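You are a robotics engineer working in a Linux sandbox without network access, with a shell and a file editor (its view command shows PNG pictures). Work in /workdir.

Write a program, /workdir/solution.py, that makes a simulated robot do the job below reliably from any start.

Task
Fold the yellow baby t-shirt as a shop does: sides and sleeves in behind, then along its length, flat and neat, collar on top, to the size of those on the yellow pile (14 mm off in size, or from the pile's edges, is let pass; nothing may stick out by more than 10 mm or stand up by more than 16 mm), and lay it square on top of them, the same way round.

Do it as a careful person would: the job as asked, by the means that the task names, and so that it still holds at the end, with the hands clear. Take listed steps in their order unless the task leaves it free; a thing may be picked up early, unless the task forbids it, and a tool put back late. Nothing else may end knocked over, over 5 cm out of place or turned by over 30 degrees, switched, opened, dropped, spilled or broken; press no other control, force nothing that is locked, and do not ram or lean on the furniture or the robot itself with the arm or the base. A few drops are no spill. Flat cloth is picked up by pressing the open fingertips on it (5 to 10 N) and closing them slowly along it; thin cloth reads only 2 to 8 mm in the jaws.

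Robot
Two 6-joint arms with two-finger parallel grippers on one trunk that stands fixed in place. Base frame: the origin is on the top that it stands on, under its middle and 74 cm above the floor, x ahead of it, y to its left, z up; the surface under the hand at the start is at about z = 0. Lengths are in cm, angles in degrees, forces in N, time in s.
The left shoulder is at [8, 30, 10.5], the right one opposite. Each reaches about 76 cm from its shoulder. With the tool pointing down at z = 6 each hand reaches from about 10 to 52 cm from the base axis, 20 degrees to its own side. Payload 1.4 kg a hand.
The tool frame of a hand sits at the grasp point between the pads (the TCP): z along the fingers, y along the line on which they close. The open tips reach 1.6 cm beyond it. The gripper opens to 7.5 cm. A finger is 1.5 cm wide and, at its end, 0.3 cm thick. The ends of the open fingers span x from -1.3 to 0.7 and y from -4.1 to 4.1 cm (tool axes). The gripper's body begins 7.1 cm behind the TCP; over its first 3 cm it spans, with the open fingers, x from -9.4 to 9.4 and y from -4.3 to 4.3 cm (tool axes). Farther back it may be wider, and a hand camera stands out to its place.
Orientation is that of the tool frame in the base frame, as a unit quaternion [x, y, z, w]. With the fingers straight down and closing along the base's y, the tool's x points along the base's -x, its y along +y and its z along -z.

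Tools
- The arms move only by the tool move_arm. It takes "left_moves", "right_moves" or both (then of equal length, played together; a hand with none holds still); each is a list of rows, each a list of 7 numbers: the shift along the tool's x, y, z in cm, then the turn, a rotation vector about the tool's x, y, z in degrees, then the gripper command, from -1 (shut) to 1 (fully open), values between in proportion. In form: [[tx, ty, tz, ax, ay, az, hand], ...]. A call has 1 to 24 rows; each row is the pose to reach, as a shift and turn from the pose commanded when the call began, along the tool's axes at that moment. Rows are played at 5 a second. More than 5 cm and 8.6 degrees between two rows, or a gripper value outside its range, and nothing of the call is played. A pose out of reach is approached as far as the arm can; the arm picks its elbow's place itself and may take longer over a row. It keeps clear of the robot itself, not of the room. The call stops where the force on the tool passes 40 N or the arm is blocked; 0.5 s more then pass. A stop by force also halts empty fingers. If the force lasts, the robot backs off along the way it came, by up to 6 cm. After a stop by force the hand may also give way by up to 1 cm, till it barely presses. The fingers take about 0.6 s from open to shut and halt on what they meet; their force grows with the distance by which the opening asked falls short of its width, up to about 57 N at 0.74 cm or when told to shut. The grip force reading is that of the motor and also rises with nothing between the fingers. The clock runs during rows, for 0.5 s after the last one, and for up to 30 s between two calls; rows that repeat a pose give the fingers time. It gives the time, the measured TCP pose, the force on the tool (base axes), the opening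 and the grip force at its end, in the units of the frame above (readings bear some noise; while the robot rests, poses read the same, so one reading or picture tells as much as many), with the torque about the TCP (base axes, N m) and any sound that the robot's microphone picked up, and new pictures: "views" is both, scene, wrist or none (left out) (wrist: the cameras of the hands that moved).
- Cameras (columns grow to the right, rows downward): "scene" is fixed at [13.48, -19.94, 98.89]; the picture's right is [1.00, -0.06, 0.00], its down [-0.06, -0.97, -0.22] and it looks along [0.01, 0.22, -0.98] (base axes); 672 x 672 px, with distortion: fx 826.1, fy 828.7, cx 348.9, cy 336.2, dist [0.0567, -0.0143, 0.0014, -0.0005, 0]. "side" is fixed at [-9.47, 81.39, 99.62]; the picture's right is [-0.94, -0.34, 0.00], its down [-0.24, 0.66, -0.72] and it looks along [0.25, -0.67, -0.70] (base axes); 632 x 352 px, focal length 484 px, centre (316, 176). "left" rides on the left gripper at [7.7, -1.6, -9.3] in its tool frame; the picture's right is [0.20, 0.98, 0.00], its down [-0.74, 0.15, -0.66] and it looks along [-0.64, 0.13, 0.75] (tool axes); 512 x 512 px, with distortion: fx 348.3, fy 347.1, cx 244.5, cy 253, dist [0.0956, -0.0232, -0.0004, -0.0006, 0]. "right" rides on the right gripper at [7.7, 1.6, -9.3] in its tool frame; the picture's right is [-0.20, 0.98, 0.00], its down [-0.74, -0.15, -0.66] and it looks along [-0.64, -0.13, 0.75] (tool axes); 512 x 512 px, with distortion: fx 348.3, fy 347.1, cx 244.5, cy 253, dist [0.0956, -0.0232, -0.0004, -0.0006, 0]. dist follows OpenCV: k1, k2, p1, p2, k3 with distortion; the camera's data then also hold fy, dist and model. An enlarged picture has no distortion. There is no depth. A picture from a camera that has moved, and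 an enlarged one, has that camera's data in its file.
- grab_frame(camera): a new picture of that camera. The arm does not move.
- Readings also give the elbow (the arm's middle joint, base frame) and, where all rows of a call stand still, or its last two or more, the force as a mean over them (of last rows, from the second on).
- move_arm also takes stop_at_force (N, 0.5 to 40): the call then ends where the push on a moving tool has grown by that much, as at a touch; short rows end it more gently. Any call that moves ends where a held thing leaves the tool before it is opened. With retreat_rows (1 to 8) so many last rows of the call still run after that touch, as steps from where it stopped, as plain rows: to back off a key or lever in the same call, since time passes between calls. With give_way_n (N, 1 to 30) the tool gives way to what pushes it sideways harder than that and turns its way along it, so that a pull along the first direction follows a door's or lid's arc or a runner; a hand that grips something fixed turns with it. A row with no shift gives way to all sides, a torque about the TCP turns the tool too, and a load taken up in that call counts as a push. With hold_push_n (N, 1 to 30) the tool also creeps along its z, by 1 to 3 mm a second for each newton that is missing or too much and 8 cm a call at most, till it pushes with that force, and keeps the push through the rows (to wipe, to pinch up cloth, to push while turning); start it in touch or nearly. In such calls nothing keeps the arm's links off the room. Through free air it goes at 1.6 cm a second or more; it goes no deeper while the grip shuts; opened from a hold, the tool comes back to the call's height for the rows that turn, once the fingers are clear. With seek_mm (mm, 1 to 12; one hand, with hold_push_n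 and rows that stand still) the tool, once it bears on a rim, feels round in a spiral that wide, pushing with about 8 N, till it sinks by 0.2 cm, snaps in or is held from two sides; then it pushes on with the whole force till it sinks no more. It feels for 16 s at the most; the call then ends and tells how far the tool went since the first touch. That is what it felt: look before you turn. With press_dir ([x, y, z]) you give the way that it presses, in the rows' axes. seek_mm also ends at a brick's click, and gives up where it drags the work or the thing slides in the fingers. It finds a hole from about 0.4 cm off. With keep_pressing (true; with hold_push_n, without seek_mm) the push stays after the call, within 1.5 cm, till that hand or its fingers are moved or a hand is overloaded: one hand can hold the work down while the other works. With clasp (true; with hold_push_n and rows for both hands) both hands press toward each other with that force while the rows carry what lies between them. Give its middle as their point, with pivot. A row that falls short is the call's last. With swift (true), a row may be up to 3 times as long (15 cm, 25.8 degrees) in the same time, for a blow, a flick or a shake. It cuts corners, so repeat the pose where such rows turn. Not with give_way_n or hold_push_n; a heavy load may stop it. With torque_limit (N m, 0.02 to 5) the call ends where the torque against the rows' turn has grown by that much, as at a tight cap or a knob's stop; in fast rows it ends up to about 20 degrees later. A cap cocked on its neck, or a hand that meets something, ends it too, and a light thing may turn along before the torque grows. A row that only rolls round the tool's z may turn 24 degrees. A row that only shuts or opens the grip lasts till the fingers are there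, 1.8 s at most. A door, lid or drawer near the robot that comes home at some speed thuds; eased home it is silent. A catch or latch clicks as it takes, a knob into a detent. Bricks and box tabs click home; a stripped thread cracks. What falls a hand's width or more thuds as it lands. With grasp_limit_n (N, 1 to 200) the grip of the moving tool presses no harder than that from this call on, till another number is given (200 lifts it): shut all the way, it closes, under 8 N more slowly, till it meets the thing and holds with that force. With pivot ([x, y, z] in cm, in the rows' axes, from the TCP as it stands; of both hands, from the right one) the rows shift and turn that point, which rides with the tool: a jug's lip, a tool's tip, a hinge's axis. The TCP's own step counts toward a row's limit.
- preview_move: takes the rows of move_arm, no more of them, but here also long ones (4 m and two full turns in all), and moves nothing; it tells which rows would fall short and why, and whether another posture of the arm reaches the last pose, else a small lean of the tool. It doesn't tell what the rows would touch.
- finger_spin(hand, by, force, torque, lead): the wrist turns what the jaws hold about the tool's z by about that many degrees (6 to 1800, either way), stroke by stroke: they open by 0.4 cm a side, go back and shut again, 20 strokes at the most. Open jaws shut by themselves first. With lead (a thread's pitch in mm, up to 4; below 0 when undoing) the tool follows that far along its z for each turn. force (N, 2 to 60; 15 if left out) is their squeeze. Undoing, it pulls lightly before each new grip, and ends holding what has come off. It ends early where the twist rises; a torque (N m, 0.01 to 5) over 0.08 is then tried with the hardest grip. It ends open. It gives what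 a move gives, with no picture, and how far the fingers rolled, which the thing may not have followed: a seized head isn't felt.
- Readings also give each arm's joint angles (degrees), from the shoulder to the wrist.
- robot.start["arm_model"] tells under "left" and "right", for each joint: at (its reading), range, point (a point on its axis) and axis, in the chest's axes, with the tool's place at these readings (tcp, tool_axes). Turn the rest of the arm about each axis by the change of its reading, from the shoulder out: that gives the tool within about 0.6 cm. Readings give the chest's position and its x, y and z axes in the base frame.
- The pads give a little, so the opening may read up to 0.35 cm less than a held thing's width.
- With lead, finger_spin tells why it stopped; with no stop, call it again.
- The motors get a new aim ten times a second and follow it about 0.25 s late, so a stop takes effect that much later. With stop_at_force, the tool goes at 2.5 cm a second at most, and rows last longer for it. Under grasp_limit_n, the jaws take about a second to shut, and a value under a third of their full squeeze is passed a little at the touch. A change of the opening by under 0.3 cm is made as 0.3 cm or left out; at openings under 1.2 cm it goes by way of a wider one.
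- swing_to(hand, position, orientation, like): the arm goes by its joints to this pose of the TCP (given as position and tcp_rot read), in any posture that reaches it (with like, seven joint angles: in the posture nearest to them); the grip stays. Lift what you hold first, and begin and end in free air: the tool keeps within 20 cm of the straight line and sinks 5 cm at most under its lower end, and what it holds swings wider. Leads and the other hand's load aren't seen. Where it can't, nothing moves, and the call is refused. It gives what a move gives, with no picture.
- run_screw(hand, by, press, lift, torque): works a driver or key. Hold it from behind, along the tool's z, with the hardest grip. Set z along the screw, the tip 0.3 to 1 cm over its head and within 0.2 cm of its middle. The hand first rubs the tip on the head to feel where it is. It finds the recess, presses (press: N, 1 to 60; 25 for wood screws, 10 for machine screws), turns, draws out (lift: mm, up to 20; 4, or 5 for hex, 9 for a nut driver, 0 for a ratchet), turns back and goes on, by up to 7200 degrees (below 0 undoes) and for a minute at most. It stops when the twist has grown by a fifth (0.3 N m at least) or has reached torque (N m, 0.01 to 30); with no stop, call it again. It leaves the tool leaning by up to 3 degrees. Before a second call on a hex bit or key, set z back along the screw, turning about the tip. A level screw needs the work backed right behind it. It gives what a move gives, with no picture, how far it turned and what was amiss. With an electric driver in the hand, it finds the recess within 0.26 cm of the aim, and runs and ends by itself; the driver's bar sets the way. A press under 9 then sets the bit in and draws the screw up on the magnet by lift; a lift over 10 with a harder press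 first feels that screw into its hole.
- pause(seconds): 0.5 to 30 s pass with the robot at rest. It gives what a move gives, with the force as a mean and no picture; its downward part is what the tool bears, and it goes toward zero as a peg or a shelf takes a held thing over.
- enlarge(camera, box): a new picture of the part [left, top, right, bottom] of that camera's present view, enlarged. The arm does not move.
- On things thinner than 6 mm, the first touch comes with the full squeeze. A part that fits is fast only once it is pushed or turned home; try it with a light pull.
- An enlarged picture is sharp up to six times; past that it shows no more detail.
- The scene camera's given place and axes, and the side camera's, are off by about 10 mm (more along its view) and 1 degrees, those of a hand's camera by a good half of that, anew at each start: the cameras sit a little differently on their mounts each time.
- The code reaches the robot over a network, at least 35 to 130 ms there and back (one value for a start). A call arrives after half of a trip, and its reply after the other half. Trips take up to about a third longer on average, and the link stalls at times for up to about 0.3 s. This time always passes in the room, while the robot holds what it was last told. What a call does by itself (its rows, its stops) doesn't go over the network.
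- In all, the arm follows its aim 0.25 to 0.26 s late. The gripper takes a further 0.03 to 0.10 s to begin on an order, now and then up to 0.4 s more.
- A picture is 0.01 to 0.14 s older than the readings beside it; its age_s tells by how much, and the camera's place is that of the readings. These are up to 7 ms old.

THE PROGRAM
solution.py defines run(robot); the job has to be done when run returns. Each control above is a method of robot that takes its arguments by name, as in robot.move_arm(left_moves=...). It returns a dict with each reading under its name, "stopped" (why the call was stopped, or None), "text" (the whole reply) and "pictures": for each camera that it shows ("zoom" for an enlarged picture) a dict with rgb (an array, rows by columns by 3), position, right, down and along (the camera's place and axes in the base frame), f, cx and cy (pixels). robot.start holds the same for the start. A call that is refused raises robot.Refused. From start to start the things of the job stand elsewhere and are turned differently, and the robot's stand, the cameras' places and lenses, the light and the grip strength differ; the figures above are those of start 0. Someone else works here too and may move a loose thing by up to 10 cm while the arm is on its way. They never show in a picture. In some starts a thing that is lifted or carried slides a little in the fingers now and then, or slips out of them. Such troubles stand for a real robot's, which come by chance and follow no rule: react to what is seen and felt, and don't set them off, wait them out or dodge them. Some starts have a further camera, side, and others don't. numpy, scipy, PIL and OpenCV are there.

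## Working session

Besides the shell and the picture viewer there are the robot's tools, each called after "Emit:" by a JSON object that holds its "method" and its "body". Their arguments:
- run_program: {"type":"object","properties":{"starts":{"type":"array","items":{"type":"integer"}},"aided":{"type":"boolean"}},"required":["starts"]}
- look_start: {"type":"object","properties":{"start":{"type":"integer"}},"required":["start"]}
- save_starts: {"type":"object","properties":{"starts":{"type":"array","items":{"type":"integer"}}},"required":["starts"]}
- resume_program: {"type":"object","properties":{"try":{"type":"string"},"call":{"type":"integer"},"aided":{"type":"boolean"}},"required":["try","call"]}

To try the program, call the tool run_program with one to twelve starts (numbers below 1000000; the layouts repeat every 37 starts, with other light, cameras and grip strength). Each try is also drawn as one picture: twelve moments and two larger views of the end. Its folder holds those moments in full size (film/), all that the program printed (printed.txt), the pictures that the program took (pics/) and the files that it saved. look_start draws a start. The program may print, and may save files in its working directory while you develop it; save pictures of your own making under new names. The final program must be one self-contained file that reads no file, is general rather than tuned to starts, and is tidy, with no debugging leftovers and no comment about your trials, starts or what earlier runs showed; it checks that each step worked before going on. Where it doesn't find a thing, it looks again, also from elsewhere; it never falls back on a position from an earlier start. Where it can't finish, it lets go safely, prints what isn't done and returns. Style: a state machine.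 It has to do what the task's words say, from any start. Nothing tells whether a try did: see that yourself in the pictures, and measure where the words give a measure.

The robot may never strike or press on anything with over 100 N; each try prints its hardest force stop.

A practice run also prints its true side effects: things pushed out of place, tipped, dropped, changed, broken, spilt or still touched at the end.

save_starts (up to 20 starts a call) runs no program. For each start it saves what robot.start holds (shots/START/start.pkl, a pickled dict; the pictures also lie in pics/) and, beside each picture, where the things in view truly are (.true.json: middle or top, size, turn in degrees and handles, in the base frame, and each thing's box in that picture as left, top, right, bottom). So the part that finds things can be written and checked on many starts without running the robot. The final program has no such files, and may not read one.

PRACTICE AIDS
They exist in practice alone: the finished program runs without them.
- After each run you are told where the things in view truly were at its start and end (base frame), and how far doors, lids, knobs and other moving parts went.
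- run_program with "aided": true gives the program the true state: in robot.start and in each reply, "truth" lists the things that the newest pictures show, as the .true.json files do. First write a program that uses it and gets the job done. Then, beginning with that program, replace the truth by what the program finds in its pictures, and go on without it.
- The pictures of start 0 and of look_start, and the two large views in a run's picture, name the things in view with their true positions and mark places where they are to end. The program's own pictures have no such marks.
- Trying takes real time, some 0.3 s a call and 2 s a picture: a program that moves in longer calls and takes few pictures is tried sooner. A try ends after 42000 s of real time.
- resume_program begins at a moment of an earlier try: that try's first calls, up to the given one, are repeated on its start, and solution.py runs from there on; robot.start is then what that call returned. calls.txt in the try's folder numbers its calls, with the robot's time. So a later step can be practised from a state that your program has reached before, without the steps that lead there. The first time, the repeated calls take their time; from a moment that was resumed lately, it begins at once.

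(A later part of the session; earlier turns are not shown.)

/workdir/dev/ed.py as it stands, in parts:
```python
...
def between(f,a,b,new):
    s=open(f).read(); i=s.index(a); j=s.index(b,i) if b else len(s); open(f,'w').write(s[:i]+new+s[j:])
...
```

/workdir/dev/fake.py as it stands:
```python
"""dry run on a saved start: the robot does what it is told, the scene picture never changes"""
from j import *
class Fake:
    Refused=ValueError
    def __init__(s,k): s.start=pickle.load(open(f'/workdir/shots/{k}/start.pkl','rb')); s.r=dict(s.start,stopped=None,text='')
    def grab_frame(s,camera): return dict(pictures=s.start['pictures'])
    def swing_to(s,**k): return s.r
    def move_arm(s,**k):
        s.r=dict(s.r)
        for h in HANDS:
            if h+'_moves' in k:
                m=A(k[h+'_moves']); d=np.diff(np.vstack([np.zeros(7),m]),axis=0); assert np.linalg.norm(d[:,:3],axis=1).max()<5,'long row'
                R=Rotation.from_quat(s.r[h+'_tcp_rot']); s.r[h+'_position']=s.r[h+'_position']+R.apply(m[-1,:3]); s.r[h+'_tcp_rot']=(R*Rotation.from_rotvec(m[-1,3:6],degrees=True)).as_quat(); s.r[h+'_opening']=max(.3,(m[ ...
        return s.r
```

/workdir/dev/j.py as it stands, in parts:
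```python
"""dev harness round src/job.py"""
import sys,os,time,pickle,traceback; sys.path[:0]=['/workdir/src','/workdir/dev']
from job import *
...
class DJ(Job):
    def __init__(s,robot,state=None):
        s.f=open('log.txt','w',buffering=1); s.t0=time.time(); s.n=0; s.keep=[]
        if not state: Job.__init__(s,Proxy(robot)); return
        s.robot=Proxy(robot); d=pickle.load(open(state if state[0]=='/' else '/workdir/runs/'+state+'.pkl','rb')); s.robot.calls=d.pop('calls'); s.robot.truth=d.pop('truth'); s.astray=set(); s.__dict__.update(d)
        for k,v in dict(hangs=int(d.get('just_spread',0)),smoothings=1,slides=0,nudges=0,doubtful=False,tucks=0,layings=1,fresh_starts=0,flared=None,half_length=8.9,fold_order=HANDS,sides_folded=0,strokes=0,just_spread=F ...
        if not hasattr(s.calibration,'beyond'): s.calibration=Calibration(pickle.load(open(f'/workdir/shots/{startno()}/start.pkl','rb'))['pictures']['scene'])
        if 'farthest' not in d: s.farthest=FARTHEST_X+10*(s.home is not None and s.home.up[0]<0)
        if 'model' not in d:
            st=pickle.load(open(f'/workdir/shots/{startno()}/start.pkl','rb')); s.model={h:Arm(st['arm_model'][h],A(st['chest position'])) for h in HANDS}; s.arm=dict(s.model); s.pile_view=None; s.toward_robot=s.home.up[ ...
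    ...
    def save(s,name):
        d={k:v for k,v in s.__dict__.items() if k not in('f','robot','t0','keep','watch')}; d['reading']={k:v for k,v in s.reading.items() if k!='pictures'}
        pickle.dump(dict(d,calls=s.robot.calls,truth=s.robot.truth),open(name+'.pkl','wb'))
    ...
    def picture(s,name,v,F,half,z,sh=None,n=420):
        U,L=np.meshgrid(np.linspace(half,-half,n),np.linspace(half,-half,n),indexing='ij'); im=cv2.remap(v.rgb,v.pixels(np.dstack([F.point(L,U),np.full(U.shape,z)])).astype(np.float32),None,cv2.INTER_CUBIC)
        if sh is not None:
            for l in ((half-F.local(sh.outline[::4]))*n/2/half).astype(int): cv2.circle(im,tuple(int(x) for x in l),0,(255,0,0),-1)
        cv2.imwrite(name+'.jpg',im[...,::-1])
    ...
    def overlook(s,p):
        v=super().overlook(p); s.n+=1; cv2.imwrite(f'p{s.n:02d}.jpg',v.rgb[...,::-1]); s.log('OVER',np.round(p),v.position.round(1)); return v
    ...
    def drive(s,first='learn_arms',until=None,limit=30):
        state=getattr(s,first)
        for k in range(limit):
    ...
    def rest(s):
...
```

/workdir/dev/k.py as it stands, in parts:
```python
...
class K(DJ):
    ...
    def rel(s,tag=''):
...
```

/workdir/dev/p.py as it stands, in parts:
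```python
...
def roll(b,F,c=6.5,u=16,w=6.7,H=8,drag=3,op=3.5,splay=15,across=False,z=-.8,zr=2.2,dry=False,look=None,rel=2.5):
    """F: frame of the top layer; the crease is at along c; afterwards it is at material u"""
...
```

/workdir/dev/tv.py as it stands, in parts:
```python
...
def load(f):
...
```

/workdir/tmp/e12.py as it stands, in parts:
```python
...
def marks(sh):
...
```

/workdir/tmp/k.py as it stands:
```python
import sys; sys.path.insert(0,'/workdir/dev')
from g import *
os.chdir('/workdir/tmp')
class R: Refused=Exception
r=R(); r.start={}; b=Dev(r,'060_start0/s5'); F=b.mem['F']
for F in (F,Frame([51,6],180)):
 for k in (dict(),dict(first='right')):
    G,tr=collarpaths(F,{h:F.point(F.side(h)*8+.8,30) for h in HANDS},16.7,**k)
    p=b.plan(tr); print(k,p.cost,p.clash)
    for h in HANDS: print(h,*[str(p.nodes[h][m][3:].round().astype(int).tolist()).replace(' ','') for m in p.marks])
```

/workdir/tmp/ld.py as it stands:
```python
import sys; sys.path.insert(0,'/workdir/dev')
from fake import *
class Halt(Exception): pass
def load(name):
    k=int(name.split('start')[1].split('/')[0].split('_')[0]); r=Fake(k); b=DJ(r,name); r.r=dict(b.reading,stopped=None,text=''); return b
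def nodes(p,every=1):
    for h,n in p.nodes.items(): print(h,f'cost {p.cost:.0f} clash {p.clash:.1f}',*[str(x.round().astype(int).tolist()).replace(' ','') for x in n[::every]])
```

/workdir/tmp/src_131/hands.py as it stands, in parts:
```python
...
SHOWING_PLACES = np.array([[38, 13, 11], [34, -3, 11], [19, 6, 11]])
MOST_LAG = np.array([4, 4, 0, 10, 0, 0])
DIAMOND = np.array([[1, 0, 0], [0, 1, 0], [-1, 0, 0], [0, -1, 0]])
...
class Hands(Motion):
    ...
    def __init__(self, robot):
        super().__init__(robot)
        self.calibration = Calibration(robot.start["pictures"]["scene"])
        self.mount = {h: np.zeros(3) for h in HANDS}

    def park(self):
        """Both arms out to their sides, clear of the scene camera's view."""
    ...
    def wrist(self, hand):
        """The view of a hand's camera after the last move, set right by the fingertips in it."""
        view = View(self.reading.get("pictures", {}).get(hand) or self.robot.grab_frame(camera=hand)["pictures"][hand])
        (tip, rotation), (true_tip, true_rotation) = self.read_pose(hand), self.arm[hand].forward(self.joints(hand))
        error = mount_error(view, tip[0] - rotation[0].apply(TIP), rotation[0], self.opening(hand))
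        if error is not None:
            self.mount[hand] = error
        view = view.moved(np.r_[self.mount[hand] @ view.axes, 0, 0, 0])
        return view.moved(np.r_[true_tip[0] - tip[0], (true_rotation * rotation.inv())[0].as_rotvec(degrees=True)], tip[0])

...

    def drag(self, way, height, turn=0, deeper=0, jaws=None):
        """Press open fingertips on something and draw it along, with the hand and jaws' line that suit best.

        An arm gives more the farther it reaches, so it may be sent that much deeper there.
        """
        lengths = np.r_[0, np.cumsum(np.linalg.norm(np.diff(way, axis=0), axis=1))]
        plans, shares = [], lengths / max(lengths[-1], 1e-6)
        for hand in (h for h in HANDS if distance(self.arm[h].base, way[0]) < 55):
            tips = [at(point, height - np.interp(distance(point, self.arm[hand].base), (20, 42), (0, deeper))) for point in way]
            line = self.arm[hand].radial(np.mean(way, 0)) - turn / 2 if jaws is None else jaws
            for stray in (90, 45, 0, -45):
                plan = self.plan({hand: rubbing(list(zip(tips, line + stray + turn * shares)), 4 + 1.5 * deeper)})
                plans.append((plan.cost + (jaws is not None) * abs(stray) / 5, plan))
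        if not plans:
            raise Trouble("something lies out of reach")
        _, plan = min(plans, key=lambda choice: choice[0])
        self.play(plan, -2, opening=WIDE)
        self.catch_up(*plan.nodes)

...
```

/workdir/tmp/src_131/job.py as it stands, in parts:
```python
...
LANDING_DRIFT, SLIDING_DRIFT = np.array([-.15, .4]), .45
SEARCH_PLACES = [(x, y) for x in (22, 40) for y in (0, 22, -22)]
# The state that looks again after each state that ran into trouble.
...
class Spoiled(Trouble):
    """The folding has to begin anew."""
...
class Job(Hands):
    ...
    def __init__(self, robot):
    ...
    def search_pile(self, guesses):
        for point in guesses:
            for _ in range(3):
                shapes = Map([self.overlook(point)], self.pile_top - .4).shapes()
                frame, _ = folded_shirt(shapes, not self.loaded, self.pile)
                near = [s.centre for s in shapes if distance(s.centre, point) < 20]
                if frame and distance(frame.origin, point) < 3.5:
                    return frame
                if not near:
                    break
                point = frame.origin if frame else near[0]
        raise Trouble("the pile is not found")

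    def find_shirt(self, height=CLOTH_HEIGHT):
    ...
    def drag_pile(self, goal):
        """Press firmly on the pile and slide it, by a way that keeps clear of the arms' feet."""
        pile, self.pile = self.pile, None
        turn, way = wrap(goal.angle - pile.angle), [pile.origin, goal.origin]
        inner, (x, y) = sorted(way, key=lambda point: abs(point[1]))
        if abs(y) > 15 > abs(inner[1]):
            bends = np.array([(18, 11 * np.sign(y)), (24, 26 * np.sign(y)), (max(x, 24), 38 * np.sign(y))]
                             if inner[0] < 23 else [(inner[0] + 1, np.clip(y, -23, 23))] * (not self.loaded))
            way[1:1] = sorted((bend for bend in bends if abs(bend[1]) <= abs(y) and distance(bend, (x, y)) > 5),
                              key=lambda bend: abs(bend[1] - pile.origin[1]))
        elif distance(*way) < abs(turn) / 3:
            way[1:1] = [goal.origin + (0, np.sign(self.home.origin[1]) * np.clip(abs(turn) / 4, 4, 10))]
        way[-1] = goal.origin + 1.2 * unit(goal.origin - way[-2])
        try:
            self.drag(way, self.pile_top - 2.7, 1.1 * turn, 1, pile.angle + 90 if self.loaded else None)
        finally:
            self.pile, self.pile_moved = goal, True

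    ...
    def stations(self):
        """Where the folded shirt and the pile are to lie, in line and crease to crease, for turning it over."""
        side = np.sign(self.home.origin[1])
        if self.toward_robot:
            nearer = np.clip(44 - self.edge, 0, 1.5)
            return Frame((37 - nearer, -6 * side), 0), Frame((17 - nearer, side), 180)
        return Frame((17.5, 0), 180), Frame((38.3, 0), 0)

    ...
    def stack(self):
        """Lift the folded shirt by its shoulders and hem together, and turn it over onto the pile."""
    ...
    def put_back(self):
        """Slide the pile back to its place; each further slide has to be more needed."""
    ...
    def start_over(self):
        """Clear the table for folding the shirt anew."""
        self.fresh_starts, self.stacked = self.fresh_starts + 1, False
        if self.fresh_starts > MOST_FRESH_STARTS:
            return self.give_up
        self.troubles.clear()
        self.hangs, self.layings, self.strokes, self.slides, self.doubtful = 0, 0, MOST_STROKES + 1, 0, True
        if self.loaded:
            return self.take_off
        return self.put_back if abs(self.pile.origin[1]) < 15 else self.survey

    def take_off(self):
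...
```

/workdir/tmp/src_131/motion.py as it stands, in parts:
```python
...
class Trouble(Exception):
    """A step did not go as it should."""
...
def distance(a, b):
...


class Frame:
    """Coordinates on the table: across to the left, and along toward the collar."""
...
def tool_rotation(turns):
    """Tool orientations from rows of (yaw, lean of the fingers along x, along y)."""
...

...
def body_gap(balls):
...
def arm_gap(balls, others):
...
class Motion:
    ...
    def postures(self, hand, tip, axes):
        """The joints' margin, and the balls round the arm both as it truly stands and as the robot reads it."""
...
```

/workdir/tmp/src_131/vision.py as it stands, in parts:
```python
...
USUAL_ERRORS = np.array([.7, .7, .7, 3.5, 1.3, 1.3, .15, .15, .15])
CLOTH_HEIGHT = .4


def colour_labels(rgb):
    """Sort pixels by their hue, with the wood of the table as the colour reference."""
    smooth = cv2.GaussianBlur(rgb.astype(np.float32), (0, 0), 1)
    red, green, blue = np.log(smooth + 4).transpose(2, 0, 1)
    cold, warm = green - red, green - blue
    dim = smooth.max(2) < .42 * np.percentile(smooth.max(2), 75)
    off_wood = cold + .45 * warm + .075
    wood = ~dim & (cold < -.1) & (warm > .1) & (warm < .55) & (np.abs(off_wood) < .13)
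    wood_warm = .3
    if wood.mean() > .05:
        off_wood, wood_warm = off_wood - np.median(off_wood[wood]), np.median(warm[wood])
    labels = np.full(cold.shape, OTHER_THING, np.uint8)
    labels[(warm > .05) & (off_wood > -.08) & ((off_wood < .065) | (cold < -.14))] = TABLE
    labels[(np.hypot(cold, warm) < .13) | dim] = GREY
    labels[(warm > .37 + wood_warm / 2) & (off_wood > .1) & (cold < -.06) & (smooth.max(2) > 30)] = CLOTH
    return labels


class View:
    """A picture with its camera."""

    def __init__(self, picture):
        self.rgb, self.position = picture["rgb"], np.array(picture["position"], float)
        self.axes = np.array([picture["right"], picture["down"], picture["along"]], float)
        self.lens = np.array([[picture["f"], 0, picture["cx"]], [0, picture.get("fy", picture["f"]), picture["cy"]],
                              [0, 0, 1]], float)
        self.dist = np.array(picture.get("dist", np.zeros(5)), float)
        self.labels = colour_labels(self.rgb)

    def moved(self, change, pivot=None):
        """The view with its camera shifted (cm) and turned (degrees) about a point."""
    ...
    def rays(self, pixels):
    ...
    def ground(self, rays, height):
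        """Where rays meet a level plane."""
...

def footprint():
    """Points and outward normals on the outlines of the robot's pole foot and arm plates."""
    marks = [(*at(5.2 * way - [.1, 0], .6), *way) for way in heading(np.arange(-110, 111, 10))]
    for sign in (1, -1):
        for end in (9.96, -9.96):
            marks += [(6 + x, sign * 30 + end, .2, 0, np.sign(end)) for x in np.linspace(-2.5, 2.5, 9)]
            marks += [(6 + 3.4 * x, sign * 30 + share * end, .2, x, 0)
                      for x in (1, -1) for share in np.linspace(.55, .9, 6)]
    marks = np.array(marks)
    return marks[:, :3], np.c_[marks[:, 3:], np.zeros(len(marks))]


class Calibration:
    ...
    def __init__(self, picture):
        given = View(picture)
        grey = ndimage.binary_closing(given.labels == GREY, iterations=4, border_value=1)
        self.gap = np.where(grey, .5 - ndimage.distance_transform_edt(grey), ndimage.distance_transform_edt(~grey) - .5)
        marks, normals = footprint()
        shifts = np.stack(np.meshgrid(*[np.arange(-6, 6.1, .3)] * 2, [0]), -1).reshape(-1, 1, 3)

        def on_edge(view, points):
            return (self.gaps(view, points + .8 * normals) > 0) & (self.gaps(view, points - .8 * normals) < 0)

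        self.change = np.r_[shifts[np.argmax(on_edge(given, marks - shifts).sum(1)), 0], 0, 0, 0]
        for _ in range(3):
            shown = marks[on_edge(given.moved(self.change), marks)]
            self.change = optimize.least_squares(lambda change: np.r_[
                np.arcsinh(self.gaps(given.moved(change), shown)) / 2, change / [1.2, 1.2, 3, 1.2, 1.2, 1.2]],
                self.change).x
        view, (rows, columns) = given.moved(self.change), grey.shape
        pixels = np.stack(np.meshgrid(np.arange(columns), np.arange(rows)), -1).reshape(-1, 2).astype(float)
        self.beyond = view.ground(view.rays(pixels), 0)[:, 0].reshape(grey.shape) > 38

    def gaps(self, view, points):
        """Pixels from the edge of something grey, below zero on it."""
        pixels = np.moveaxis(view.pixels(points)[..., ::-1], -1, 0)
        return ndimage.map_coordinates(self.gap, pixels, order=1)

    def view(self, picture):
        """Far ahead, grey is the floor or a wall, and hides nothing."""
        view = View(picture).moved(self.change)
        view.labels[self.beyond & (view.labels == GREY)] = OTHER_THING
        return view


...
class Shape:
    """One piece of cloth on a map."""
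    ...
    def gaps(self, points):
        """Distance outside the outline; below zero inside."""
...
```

```bash
cd /workdir; cat > tmp/e37.py <<'E'
import sys; sys.path.insert(0,'/workdir/dev'); from ed import *
between(V,'def colour_labels(rgb):','    off_wood = cold + .45','''def hues(rgb):
    """How much more green than red and than blue each pixel has, and whether it is too dim to tell."""
    smooth = cv2.GaussianBlur(rgb.astype(np.float32), (0, 0), 1)
    red, green, blue = np.log(smooth + 4).transpose(2, 0, 1)
    return green - red, green - blue, smooth.max(2) < .42 * np.percentile(smooth.max(2), 75)


def colour_labels(rgb, glare):
    """Sort pixels by their hue, with the wood of the table as the colour reference; glare cuts off their red."""
    cold, warm, dim = hues(rgb)
    cold = np.where(glare & (warm > .15), np.minimum(cold, WOOD_HUES[0]), cold)
''')
sub(V,'(cold < -.06) & (smooth.max(2) > 30)]','(cold < -.06) & (cv2.blur(rgb.max(2), (3, 3)) > 30)]')
sub(V,'CLOTH_HEIGHT = .4\n','CLOTH_HEIGHT = .4\nWOOD_HUES = np.array([-.165, .28])\n')
sub(V,'''    def __init__(self, picture):
        self.rgb, self.position = picture["rgb"], np.array(picture["position"], float)
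''','''    def __init__(self, picture, gains=1):
        self.rgb, self.position = (picture["rgb"] * gains).astype(np.uint8), np.array(picture["position"], float)
''')
sub(V,'''        self.labels = colour_labels(self.rgb)
''','''        self.glare = cv2.blur(picture["rgb"][..., 0], (3, 3)) > 247
        self.labels = colour_labels(self.rgb, self.glare)
''')
sub(V,'''

def footprint():''','''
    def places(self):
        """Where on the table's plane each pixel lies."""
        pixels = np.moveaxis(np.indices(self.labels.shape)[::-1], 0, -1)
        return self.ground(self.rays(pixels), 0).reshape(pixels.shape)


def white_balance(picture):
    """Gains for red, green and blue that give the table's wood its usual hue in the pictures of a camera."""
    view = View(picture)
    cold, warm, dim = hues(view.rgb)
    wood = (np.abs(view.places() - (25, 0)) < (15, 45)).all(-1) & ~dim & ~view.glare & (warm > .05) & (warm < .52)
    if wood.sum() < 500:
        return np.ones(3)
    red, blue = np.median([cold[wood], warm[wood]], axis=1) - WOOD_HUES
    return np.exp(np.array([red, 0, blue]) - max(red, 0, blue))


def footprint():''')
sub(V,'''        given = View(picture)
''','''        self.gains = white_balance(picture)
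        given = View(picture, self.gains)
''')
between(V,'        view, (rows, columns) = given.moved','\n    def gaps(self, view','        self.beyond = given.moved(self.change).places()[..., 0] > 38\n')
sub(V,'view = View(picture).moved(self.change)','view = View(picture, self.gains).moved(self.change)')
sub(H,'''        self.mount = {h: np.zeros(3) for h in HANDS}
''','''        self.gains = {h: white_balance(robot.start["pictures"][h]) for h in HANDS}
        self.mount = {h: np.zeros(3) for h in HANDS}
''')
sub(H,'''        view = View(self.reading.get("pictures", {}).get(hand) or self.robot.grab_frame(camera=hand)["pictures"][hand])
''','''        picture = self.reading.get("pictures", {}).get(hand) or self.robot.grab_frame(camera=hand)["pictures"][hand]
        view = View(picture, self.gains[hand])
''')
sub(D,"        if 'farthest' not in d:","        if 'gains' not in d: s.gains=dict(left=1,right=1); s.calibration.gains=1\n        if 'farthest' not in d:")
E
python3 tmp/e37.py; python3 tmp/c4.py /workdir/src tmp/c4_new.pkl 2>&1 | tail; cat > tmp/c6.py <<'E'
import sys,json,glob,pickle,os,time
sys.path.insert(0,'/workdir/src')
from job import *
from PIL import Image
ks=sorted(int(k) for k in os.listdir('shots')); R=[]
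for k in ks:
    s=pickle.load(open(f'shots/{k}/start.pkl','rb'))['pictures']
    for c in HANDS:
        g=white_balance(s[c]); R.append((g.min(),k,c,g))
R.sort(key=lambda r:r[0]); L=[r[1:] for r in R[:7]]+[r[1:] for r in R if r[1:3] in[(38,'right'),(1000,'right'),(1009,'left')]]
print([(k,c,g.round(2).tolist()) for k,c,g in L], [r[1:3] for r in R if r[0]==1])
pal=np.array([[0,0,0],[150,100,50],[255,255,0],[255,0,255],[90,90,120]],np.uint8)
im=Image.new('RGB',(2000,400))
for i,(k,c,g) in enumerate(L):
    v=View(pickle.load(open(f'shots/{k}/start.pkl','rb'))['pictures'][c],g)
    im.paste(Image.fromarray(v.rgb).resize((200,200)),(200*i,0))
    im.paste(Image.fromarray(pal[v.labels]).resize((200,200)),(200*i,200))
im.save('tmp/a.jpg',quality=90)
E
python3 tmp/c6.py
```

```text
n 34 mean [ 0.04 -0.04  0.42] sd [0.35 0.18 0.61]
11 [-1.1 -0.3  1.7] 62 [ 0.4 -0.1] [281, 237] 0.76
1050 [-0.8 -0.3  1.3] 65 [-0.8 -1.1] [283, 238] 0.87
[(1027, 'right', [0.59, 0.84, 1.0]), (1044, 'left', [0.75, 0.88, 1.0]), (1016, 'right', [0.78, 0.85, 1.0]), (1017, 'right', [0.8, 0.91, 1.0]), (22, 'left', [1.0, 0.89, 0.8]), (1039, 'left', [1.0, 0.92, 0.81]), (1011, 'right', [0.81, 0.86, 1.0]), (1009, 'left', [0.89, 0.95, 1.0]), (38, 'right', [1.0, 0.96, 0.93]), (1000, 'right', [0.99, 0.99, 1.0])] []
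```

View /workdir/tmp/a.jpg

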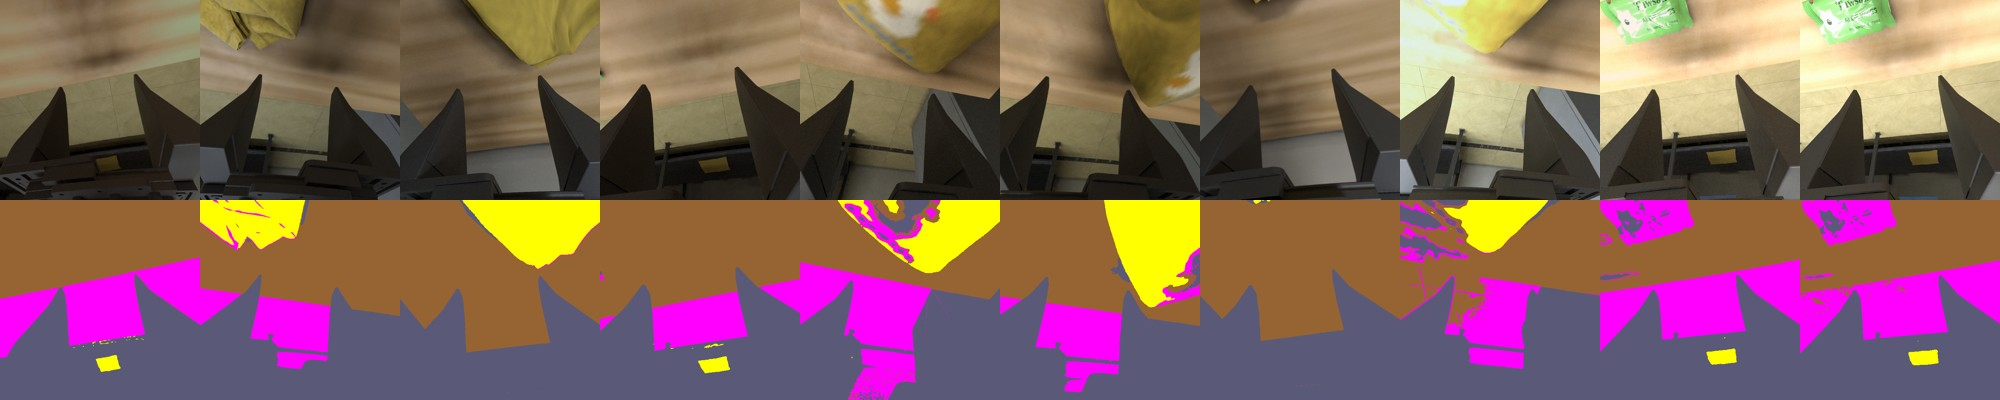

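```bash
cd /workdir; cat > tmp/e38.py <<'E'
import sys; sys.path.insert(0,'/workdir/dev'); from ed import *
sub(V,'''    labels[(warm > .37 + wood_warm / 2) & (off_wood > .1) & (cold < -.06) & (cv2.blur(rgb.max(2), (3, 3)) > 30)] = CLOTH
''','''    yellow = (warm > .37 + wood_warm / 2) & (off_wood > .1) & (cold < np.interp(warm, (.55, .68), (-.06, 0)))
    labels[yellow & (cv2.blur(rgb.max(2), (3, 3)) > 30)] = CLOTH
''')
sub(H,'''MOST_LAG =''','''# An arm gives this many cm for each newton that it presses with and each cm that it reaches out.
GIVE = 1 / 175
MOST_LAG =''')
sub(H,'def drag(self, way, height, turn=0, deeper=0, jaws=None):','def drag(self, way, height, turn=0, press=0, jaws=None):')
sub(H,'An arm gives more the farther it reaches, so it may be sent that much deeper there.','The hand is sent to a height, and deeper by as much as its arm gives under a further press (N).')
sub(H,'''            tips = [at(point, height - np.interp(distance(point, self.arm[hand].base), (20, 42), (0, deeper))) for point in way]
''','''            tips = [at(point, height - GIVE * press * distance(point, self.arm[hand].base)) for point in way]
''')
sub(H,'4 + 1.5 * deeper)})','4 + height - tips[0][2])})')
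sub(J,'self.drag(way, self.pile_top - 2.7, 1.1 * turn, 1, pile.angle + 90 if self.loaded else None)','''if self.loaded:
                self.drag(way, self.pile_top - 1.3, 1.1 * turn, LOADED_PRESS, pile.angle + 90)
            else:
                self.drag(way, self.pile_top - .7, 1.1 * turn, PILE_PRESS)''')
sub(J,'SEARCH_PLACES =','PILE_PRESS, LOADED_PRESS = 14, 19\nSEARCH_PLACES =')
sub(J,'''            bends = np.array([(18, 11 * np.sign(y)), (24, 26 * np.sign(y)), (max(x, 24), 38 * np.sign(y))]
                             if inner[0] < 23 else [(inner[0] + 1, np.clip(y, -23, 23))] * (not self.loaded))
            way[1:1] = sorted((bend for bend in bends if abs(bend[1]) <= abs(y) and distance(bend, (x, y)) > 5),
                              key=lambda bend: abs(bend[1] - pile.origin[1]))
''','''            bends = ([(22 if self.loaded else 18, 11), (24, 26), (max(x, 24), 38)] if inner[0] < 23
                     else [(inner[0] + 1, min(abs(y), 23))] * (not self.loaded))
            bends = [np.multiply(bend, (1, np.sign(y))) for bend in bends if bend[1] <= abs(y) and distance(bend, (x, abs(y))) > 5]
            way[1:1] = sorted(bends, key=lambda bend: abs(bend[1] - pile.origin[1]))
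''')
E
python3 tmp/e38.py; cat > tmp/d26.py <<'E'
from ld import *
import glob
for f in ['131_start68/stack_183']+[g[14:-4] for r in ('131_start71','131_start76','130_start27') for g in sorted(glob.glob(f'/workdir/runs/{r}/stack_*.pkl'))[:1]]:
    for dx,dp in ((0,0),(.7,0),(.7,.7),(1.4,.7),(1.4,1.4),(2,2)):
        b=load(f); sh=b.shape; n=round(dx/CELL)
        b.shape=Shape(np.roll(sh.mask,n,0),sh.map)
        b.find_shirt=lambda *a,**k:b.shape; b.confirm=lambda s:None; b.pinch=lambda g:None
        b.from_above=lambda *a:b.shape; P=[]
        def play(p,*a,**k): P.append(p); raise Halt
        b.play=play; job.FOLDED.fit=lambda *a:b.pile; b.pile=Frame(b.pile.origin+(dp,0),b.pile.angle)
        try: b.stack()
        except Halt: pass
        p=P[0]; G={}
        for h in HANDS:
            m,B=b.postures(h,p.nodes[h][:,:3],tool_rotation(p.nodes[h][:,3:]).as_matrix()); g=body_gap(B); G[h]=B
            print(f'{h[0]} body {g.min():.1f}@{g.argmin()} margin {m.min():.0f}@{m.argmin()} far {(B[:,0,:,0]+RADII).max():.1f}',end=' | ')
        print(f'arms {arm_gap(*G.values()).min():.1f}',f[4:],b.frame.origin.round(1),round(b.frame.angle),b.pile.origin.round(1),round(p.cost),round(p.clash,1),p.marks[3])
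E
cd tmp/dry && export PYTHONPATH=$PYTHONPATH:/workdir/tmp; time python3 ../d26.py 2>&1 | tail -30
```

```text
Traceback (most recent call last):
  File "/workdir/tmp/dry/../d26.py", line 5, in <module>
    b=load(f); sh=b.shape; n=round(dx/CELL)
  File "/workdir/tmp/ld.py", line 5, in load
    k=int(name.split('start')[1].split('/')[0].split('_')[0]); r=Fake(k); b=DJ(r,name); r.r=dict(b.reading,stopped=None,text=''); return b
                                                                 ~~~~^^^
  File "/workdir/dev/fake.py", line 5, in __init__
    def __init__(s,k): s.start=pickle.load(open(f'/workdir/shots/{k}/start.pkl','rb')); s.r=dict(s.start,stopped=None,text='')
                                           ~~~~^^^^^^^^^^^^^^^^^^^^^^^^^^^^^^^^^^^^^^
FileNotFoundError: [Errno 2] No such file or directory: '/workdir/shots/68/start.pkl'
real	0m0.607s
user	0m0.687s
sys	0m0.054s
```

```bash
cd /workdir; sed -i "s#shots/{k}/start.pkl#shots/{k%37}/start.pkl#" dev/fake.py; cd tmp/dry && export PYTHONPATH=$PYTHONPATH:/workdir/tmp; time python3 ../d26.py 2>&1 | tail -30
```

```text
l body 2.0@15 margin 7@7 far 55.8 | r body 1.0@14 margin 12@1 far 55.8 | Traceback (most recent call last):
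  File "/workdir/tmp/dry/../d26.py", line 17, in <module>
    print(f'arms {arm_gap(*G.values()).min():.1f}',f[4:],b.frame.origin.round(1),round(b.frame.angle),b.pile.origin.round(1),round(p.cost),round(p.clash,1),p.marks[3])
                  ~~~~~~~^^^^^^^^^^^^^
  File "/workdir/src/motion.py", line 128, in arm_gap
    squares = (balls ** 2).sum(-1)[..., None] + (others ** 2).sum(-1)[:, None] - 2 * balls @ others.transpose(0, 2, 1)
              ~~~~~~~~~~~~~~~~~~~~~~~~~~~~~~~~^~~~~~~~~~~~~~~~~~~~~~~~~~~~~~~~
ValueError: operands could not be broadcast together with shapes (31,2,15,1) (31,1,2,15) 
real	0m2.581s
user	0m2.620s
sys	0m0.166s
```

```bash
cd /workdir; sed -i "s#{arm_gap(\*G.values()).min():.1f}#{min(arm_gap(x[None],y)[0] for x,y in zip(*G.values())):.1f}#" tmp/d26.py; cd tmp/dry && export PYTHONPATH=$PYTHONPATH:/workdir/tmp; time python3 ../d26.py 2>&1 | tail -30; grep -n "" /workdir/runs/131_start68/calls.txt | sed -n 194,200p | cut -c1-400; grep -B3 TROUBLE /workdir/runs/116_start31/log.txt | head -8 | cut -c1-220
```

```text
l body 2.0@15 margin 7@7 far 55.8 | r body 1.0@14 margin 12@1 far 55.8 | arms 2.2 start68/stack_183 [17.6  0.3] -184 [37.8  0.3] 69 0.5 14
l body 2.4@15 margin 7@7 far 55.8 | r body 1.3@14 margin 12@1 far 55.8 | arms 2.2 start68/stack_183 [18.2  0.3] -184 [37.8  0.3] 59 0.1 14
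l body 2.4@15 margin 7@7 far 55.9 | r body 1.3@14 margin 12@1 far 56.2 | arms 2.2 start68/stack_183 [18.2  0.3] -184 [38.5  0.3] 61 0.1 14
l body 2.7@14 margin 10@1 far 55.9 | r body 1.8@14 margin 12@1 far 56.2 | arms 2.2 start68/stack_183 [19.   0.3] -184 [38.5  0.3] 59 -0.3 14
l body 2.7@14 margin 10@1 far 56.1 | r body 1.8@14 margin 12@1 far 55.8 | arms 2.2 start68/stack_183 [19.   0.3] -184 [39.2  0.3] 65 -0.3 14
l body 2.8@14 margin 10@1 far 56.0 | r body 1.2@15 margin 12@1 far 55.7 | arms 2.5 start68/stack_183 [19.6  0.3] -184 [39.8  0.3] 61 -0.2 14
l body 2.4@15 margin 8@1 far 55.8 | r body 2.7@14 margin 5@7 far 55.7 | arms 3.7 start71/stack_168 [18.6 -0.1] 182 [38.   0.8] 50 -1.1 14
l body 2.9@15 margin 8@1 far 55.8 | r body 2.8@14 margin 4@8 far 55.7 | arms 3.6 start71/stack_168 [19.2 -0.1] 182 [38.   0.8] 49 -1.1 14
l body 2.9@15 margin 8@1 far 56.0 | r body 2.8@14 margin 4@8 far 55.7 | arms 3.6 start71/stack_168 [19.2 -0.1] 182 [38.7  0.8] 51 -1.0 14
l body 3.5@15 margin 8@1 far 56.0 | r body 2.9@14 margin 4@8 far 55.7 | arms 3.6 start71/stack_168 [20.  -0.1] 182 [38.7  0.8] 48 -1.0 14
l body 3.5@15 margin 8@1 far 55.8 | r body 2.9@14 margin 4@8 far 55.9 | arms 3.6 start71/stack_168 [20.  -0.1] 182 [39.4  0.8] 55 -1.1 14
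l body 4.0@14 margin 8@1 far 56.3 | r body 3.0@14 margin 3@8 far 56.2 | arms 3.5 start71/stack_168 [20.6 -0.1] 182 [40.   0.8] 62 -0.5 14
l body 1.9@15 margin 7@1 far 56.0 | r body 2.1@15 margin 6@7 far 55.8 | arms 3.8 start76/stack_174 [17.9 -0.1] 182 [38.3  1.2] 56 -1.0 14
l body 2.4@15 margin 7@1 far 56.0 | r body 2.5@15 margin 6@7 far 55.8 | arms 3.7 start76/stack_174 [18.5 -0.1] 182 [38.3  1.2] 54 -0.9 14
l body 2.4@15 margin 7@1 far 56.1 | r body 2.5@15 margin 6@7 far 55.5 | arms 3.7 start76/stack_174 [18.5 -0.1] 182 [39.   1.2] 61 -0.9 14
l body 3.0@15 margin 7@1 far 56.1 | r body 3.2@15 margin 5@7 far 55.5 | arms 3.6 start76/stack_174 [19.3 -0.1] 182 [39.   1.2] 58 -0.9 14
l body 3.0@15 margin 7@27 far 55.7 | r body 3.2@15 margin 5@7 far 55.7 | arms 3.6 start76/stack_174 [19.3 -0.1] 182 [39.7  1.2] 64 -0.8 14
l body 3.5@15 margin 6@27 far 56.1 | r body 3.6@14 margin 5@7 far 56.1 | arms 3.6 start76/stack_174 [19.9 -0.1] 182 [40.3  1.2] 70 -0.4 14
l body 2.3@14 margin 6@1 far 56.0 | r body 2.4@15 margin 6@7 far 56.0 | arms 3.4 start27/stack_208 [18.3  0.3] 180 [38.8  0.3] 58 -0.6 14
l body 2.3@14 margin 6@1 far 56.0 | r body 2.9@15 margin 5@7 far 56.0 | arms 3.3 start27/stack_208 [18.9  0.3] 180 [38.8  0.3] 56 -0.6 14
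l body 2.3@14 margin 6@1 far 55.7 | r body 2.9@15 margin 5@7 far 55.6 | arms 3.3 start27/stack_208 [18.9  0.3] 180 [39.5  0.3] 62 -1.2 14
l body 2.5@14 margin 6@1 far 55.7 | r body 3.6@15 margin 5@7 far 55.6 | arms 3.3 start27/stack_208 [19.7  0.3] 180 [39.5  0.3] 59 -1.2 14
l body 2.5@14 margin 6@1 far 55.8 | r body 3.6@15 margin 5@7 far 55.6 | arms 3.3 start27/stack_208 [19.7  0.3] 180 [40.2  0.3] 65 -1.2 14
l body 2.6@14 margin 6@1 far 55.4 | r body 3.6@14 margin 5@8 far 55.6 | arms 4.1 start27/stack_208 [20.3  0.3] 180 [40.8  0.3] 70 -0.5 14
194:194 514.6 s move_arm
195:195 515.6 s move_arm
196:196 521.9 s move_arm
197:197 522.8 s move_arm
198:198 523.6 s swing_to
199:199 524.5 s swing_to
200:200 524.6 s grab_frame
DETOUR ["right hand out of reach, approached as far as the arm can: row 1 (row 1: the arm would meet the robot's body; short by 0.7 cm and 4.0 degrees)"]
DETOUR ["right hand out of reach, approached as far as the arm can: row 1 (row 1: the arm would meet the robot's body; short by 0.5 cm and 4.0 degrees)"]
  #108 t=233 w=1299 |l [14.8  9.2  0.5] d=[0. 0. 0.] [-96.   0.  -1.] o=3.94 f=0.3 |r [12.7 -8.3  1. ] d=[0. 0. 0.] [89. -3. 34.] o=4.0 f=-0.1
TROUBLE stopped in row 2 (right hand): the arm was blocked (arm near the robot's body); the commanded pose is now the measured one
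--
REG right [-0.2  0.2] 1.0
OFFSET right [ 0.18 -0.2 ]
  plan cost=40 clash=1.6
real	0m46.007s
user	0m44.614s
sys	0m1.469s
```

```bash
cd /workdir; cat > tmp/e39.py <<'E'
import sys; sys.path.insert(0,'/workdir/dev'); from ed import *
sub(J,'return Frame((17.5, 0), 180), Frame((38.3, 0), 0)','return Frame((18.6, 0), 180), Frame((39.4, 0), 0)')
sub(J,'''        raise Trouble("the pile is not found")
''','''        raise Spoiled("the shirt has slipped on the pile") if self.loaded else Trouble("the pile is not found")
''')
E
python3 tmp/e39.py; cat > solution.py <<'E'
import sys; sys.path.insert(0,'/workdir/dev')
from k import *
def run(robot):
    b=K(robot,'131_start75/put_back_206'); b.n=0; b.rel('before'); b.drive('put_back',limit=1); b.park(); b.overlook(b.pile.origin); b.rel('after'); b.rest()
E
cd tmp/dry; export PYTHONPATH=$PYTHONPATH:/workdir/tmp; python3 - <<'E'
from ld import *
for f in ('131_start75/put_back_206','131_start76/put_back_210'):
    try: b=load(f)
    except FileNotFoundError: import glob; b=load(sorted(glob.glob('/workdir/runs/'+f[:-4]+'*.pkl'))[0][14:-4]); b.pile_top=8; b.pile=Frame((39.4,0),0)
    b.find_pile=lambda:None; P=[]; play=b.play; b.play=lambda p,*a,**k:(P.append(p),play(p,*a,**k)); b.put_back(); nodes(P[0])
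E
```

```text
left cost 1 clash -1.5 [15,50,14,-9,9,2] [20,48,14,-9,8,1] [24,46,14,-8,7,1] [28,42,14,-7,7,0] [31,37,14,-7,6,0] [32,32,14,-6,5,0] [33,26,14,-5,5,-9] [32,20,14,-5,4,-9] [30,14,15,-4,3,-10] [27,8,15,-3,2,-10] [22,3,15,-3,2,-11] [16,0,15,-2,1,-11] [16,0,11,-2,0,0] [16,0,7,-2,0,0] [16,0,3,-2,0,0] [18,3,3,0,0,0] [20,7,4,1,0,0] [22,11,4,3,0,0] [22,15,4,5,0,0] [23,18,4,6,0,0] [24,22,5,8,0,0] [24,26,5,9,0,0] [24,30,5,11,0,0] [24,34,5,12,0,0] [24,38,5,14,0,0] [24,42,4,15,0,0] [24,46,4,17,0,0] [23,50,4,18,0,0] [23,54,4,20,0,0] [23,54,8,20,0,0] [23,54,12,20,0,0]
right cost 5 clash -1.6 [15,-50,14,-36,9,-10] [19,-50,14,-33,8,-9] [23,-49,14,-30,8,-8] [28,-47,14,-27,7,-7] [32,-44,14,-25,7,-6] [36,-41,14,-22,6,-5] [39,-36,14,-19,6,-4] [41,-31,14,-16,13,-3] [43,-25,14,-14,13,-2] [44,-19,15,-11,12,-1] [43,-12,15,-8,20,0] [41,-5,15,-5,19,1] [38,1,15,-18,18,2] [38,1,11,-3,16,0] [38,1,6,-3,8,0] [38,1,2,-3,0,0] [36,-3,2,1,0,0] [34,-7,3,5,0,0] [33,-12,3,8,0,0] [31,-16,3,12,0,0] [29,-20,4,15,0,0] [27,-25,4,19,0,0] [25,-29,4,22,0,0] [23,-33,5,26,0,0] [23,-33,9,26,0,0] [23,-33,13,26,8,0]
```

Emit:
{"method": "resume_program", "body": {"try": "131_start75", "call": 206, "aided": true}}

```text
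start 75: the program ran to its end; ended at 561 s after 16 calls; force stops 0; side effects: none; picture: runs/135_start75/film.png
truly, at the start (base frame, cm): yellow baby t-shirt middle [22.8, 23.2, 1.7], its own corners (two of the hem, then the upper outer ends) [[19.9, 20.0, 0.2], [23.9, 21.1, 0.2], [19.3, 32.7, 0.2], [30.1, 21.1, 1.2]], the middle of its top edge [21.3, 14.6, 0.3], 35% lying open; aloe sample pack middle [34.5, -34.5, 1.2], turned 94.0 degrees; rose sample pack middle [25.0, -34.5, 1.2], turned 85.0 degrees; teal sample box inner wall middle [25.0, -48.2, 0.2], turned to -0.0 degrees (shut 90.0, open 0.0); camomile sample pack middle [15.5, -34.5, 1.2], turned 92.0 degrees; teal sample box wall top middle [25.0, -50.9, 0.2], turned to -0.0 degrees (shut 90.0, open 0.0); folded baby t-shirt middle [23.5, 52.0, 5.0], turned 106.0 degrees; folded baby t-shirt middle [23.1, 52.1, 3.0], turned 107.0 degrees; folded baby t-shirt middle [22.7, 51.4, 1.0], turned 105.0 degrees; teal sample box front wall middle [25.0, -53.7, 0.2], turned to -0.0 degrees (shut 90.0, open 0.0)
truly, at the end (base frame, cm): yellow baby t-shirt middle [23.1, 50.1, 7.2], its own corners (two of the hem, then the upper outer ends) [[19.5, 42.2, 6.7], [17.5, 50.5, 7.8], [20.4, 46.4, 6.6], [17.5, 52.6, 7.3]], the middle of its top edge [14.3, 49.8, 7.9], 26% lying open; aloe sample pack middle [34.5, -34.5, 1.2], turned 94.0 degrees; rose sample pack middle [25.0, -34.5, 1.2], turned 85.0 degrees; folded baby t-shirt middle [22.1, 47.2, 5.0], turned 111.0 degrees; folded baby t-shirt middle [21.7, 47.4, 3.0], turned 112.0 degrees; teal sample box inner wall middle [25.0, -48.2, 0.2], turned to -0.0 degrees (shut 90.0, open 0.0); teal sample box left front ear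 middle [37.6, -53.6, 0.2], turned to -0.0 degrees (shut 90.0, open 0.0); camomile sample pack middle [15.5, -34.5, 1.2], turned 92.0 degrees; folded baby t-shirt middle [21.3, 46.5, 1.0], turned 109.0 degrees; teal sample box wall top middle [25.0, -50.9, 0.2], turned to -0.0 degrees (shut 90.0, open 0.0); teal sample box front wall middle [25.0, -53.7, 0.2], turned to -0.0 degrees (shut 90.0, open 0.0); teal sample box right front ear middle [12.4, -53.6, 0.2], turned to -0.0 degrees (shut 90.0, open 0.0)
truly, parts that move: teal sample box inner wall turns from 90 (shut) to 0 (open) degrees: -0 at the start, -0 to -0 on the way, -0 at the end; teal sample box wall top turns from 90 (shut) to 0 (open) degrees: -0 at the start, -0 to -0 on the way, -0 at the end; teal sample box front wall turns from 90 (shut) to 0 (open) degrees: -0 at the start, -0 to -0 on the way, -0 at the end; teal sample box right front ear turns from 90 (shut) to 0 (open) degrees: -0 at the start, -0 to -0 on the way, -0 at the end; teal sample box left front ear turns from 90 (shut) to 0 (open) degrees: -0 at the start, -0 to -0 on the way, -0 at the end; teal sample box right side turns from 90 (shut) to 0 (open) degrees: 0 at the start, 0 to 0 on the way, 0 at the end; teal sample box right back ear turns from 90 (shut) to 0 (open) degrees: 0 at the start, 0 to 0 on the way, 0 at the end; teal sample box left side turns from 90 (shut) to 0 (open) degrees: 0 at the start, 0 to 0 on the way, 0 at the end
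```

```bash
cd /workdir; grep -v plan runs/135_start75/log.txt | cut -c1-200; python3 - <<'E'
from PIL import Image
import glob
fs=sorted(glob.glob('runs/135_start75/p*.jpg'))+sorted(glob.glob('runs/135_start75/film/*'))
print(fs[:3],len(fs))
W=390
im=Image.new('RGB',(W*5,W*3))
for i,f in enumerate(fs[:15]): im.paste(Image.open(f).convert('RGB').resize((W,W)),(i%5*W,i//5*W))
im.save('tmp/a.jpg',quality=85)
E
```

```text
REL before ? [('yellow', False)]
STATE put_back call 210
PILE [16.1 -1.1] 177
  #214 t=542 w=202 |l [22.4 48.1  5.8] d=[-0.8 -5.5  2.3] [20.  0.  0.] o=7.5 f=14.5
  #215 t=544 w=234 |l [22.7 52.1  5.9] d=[-1.3 -5.5  2.4] [19.  0.  0.] o=7.5 f=11.8
  #216 t=545 w=260 |l [23.  53.9  6. ] d=[-1.5 -5.3  2.4] [19.  0.  0.] o=7.5 f=10.3
  #217 t=546 w=281 |l [23.2 53.6  6.5] d=[ 0.2 -0.3  3. ] [20.  0.  0.] o=7.5 f=19.3
  #218 t=548 w=297 |l [23.  53.9 12.3] d=[ 0.   0.1 -0.3] [20.  0.  8.] o=7.5 f=-1.8
  #219 t=550 w=299 |l [15.  50.2 13.9] d=[ 0.   0.2 -0.1] [66.  1. 10.] o=7.5 f=2.3
  #220 t=554 w=303 |l [21.5 52.1 19.7] d=[ 0.   0.1 -0. ] [178.  28.   4.] o=7.5 f=0.4
OVER [23. 52.] [23.9 51.6 32.3]
REL after pile [22.1, 47.2] 201 | mid -2.3,-2.0 n -5.2,6.4 c -8.2,-9.0 4.4,-8.7 -10.6,4.6 6.3,5.4 z 9.6 | low -0.3,0.3 0.4,1.0
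  #222 t=561 w=308 |l [40.  29.9 16. ] d=[ 0.  -0.1  0. ] [ 0. 14.  0.] o=7.5 f=1.5 |r [ 40.  -29.9  16.1] d=[-0.   0.1  0.1] [-0. 14.  0.] o=7.45 f=1.8
['runs/135_start75/p01.jpg', 'runs/135_start75/film/00_0s.png', 'runs/135_start75/film/01_28s.png'] 13
```

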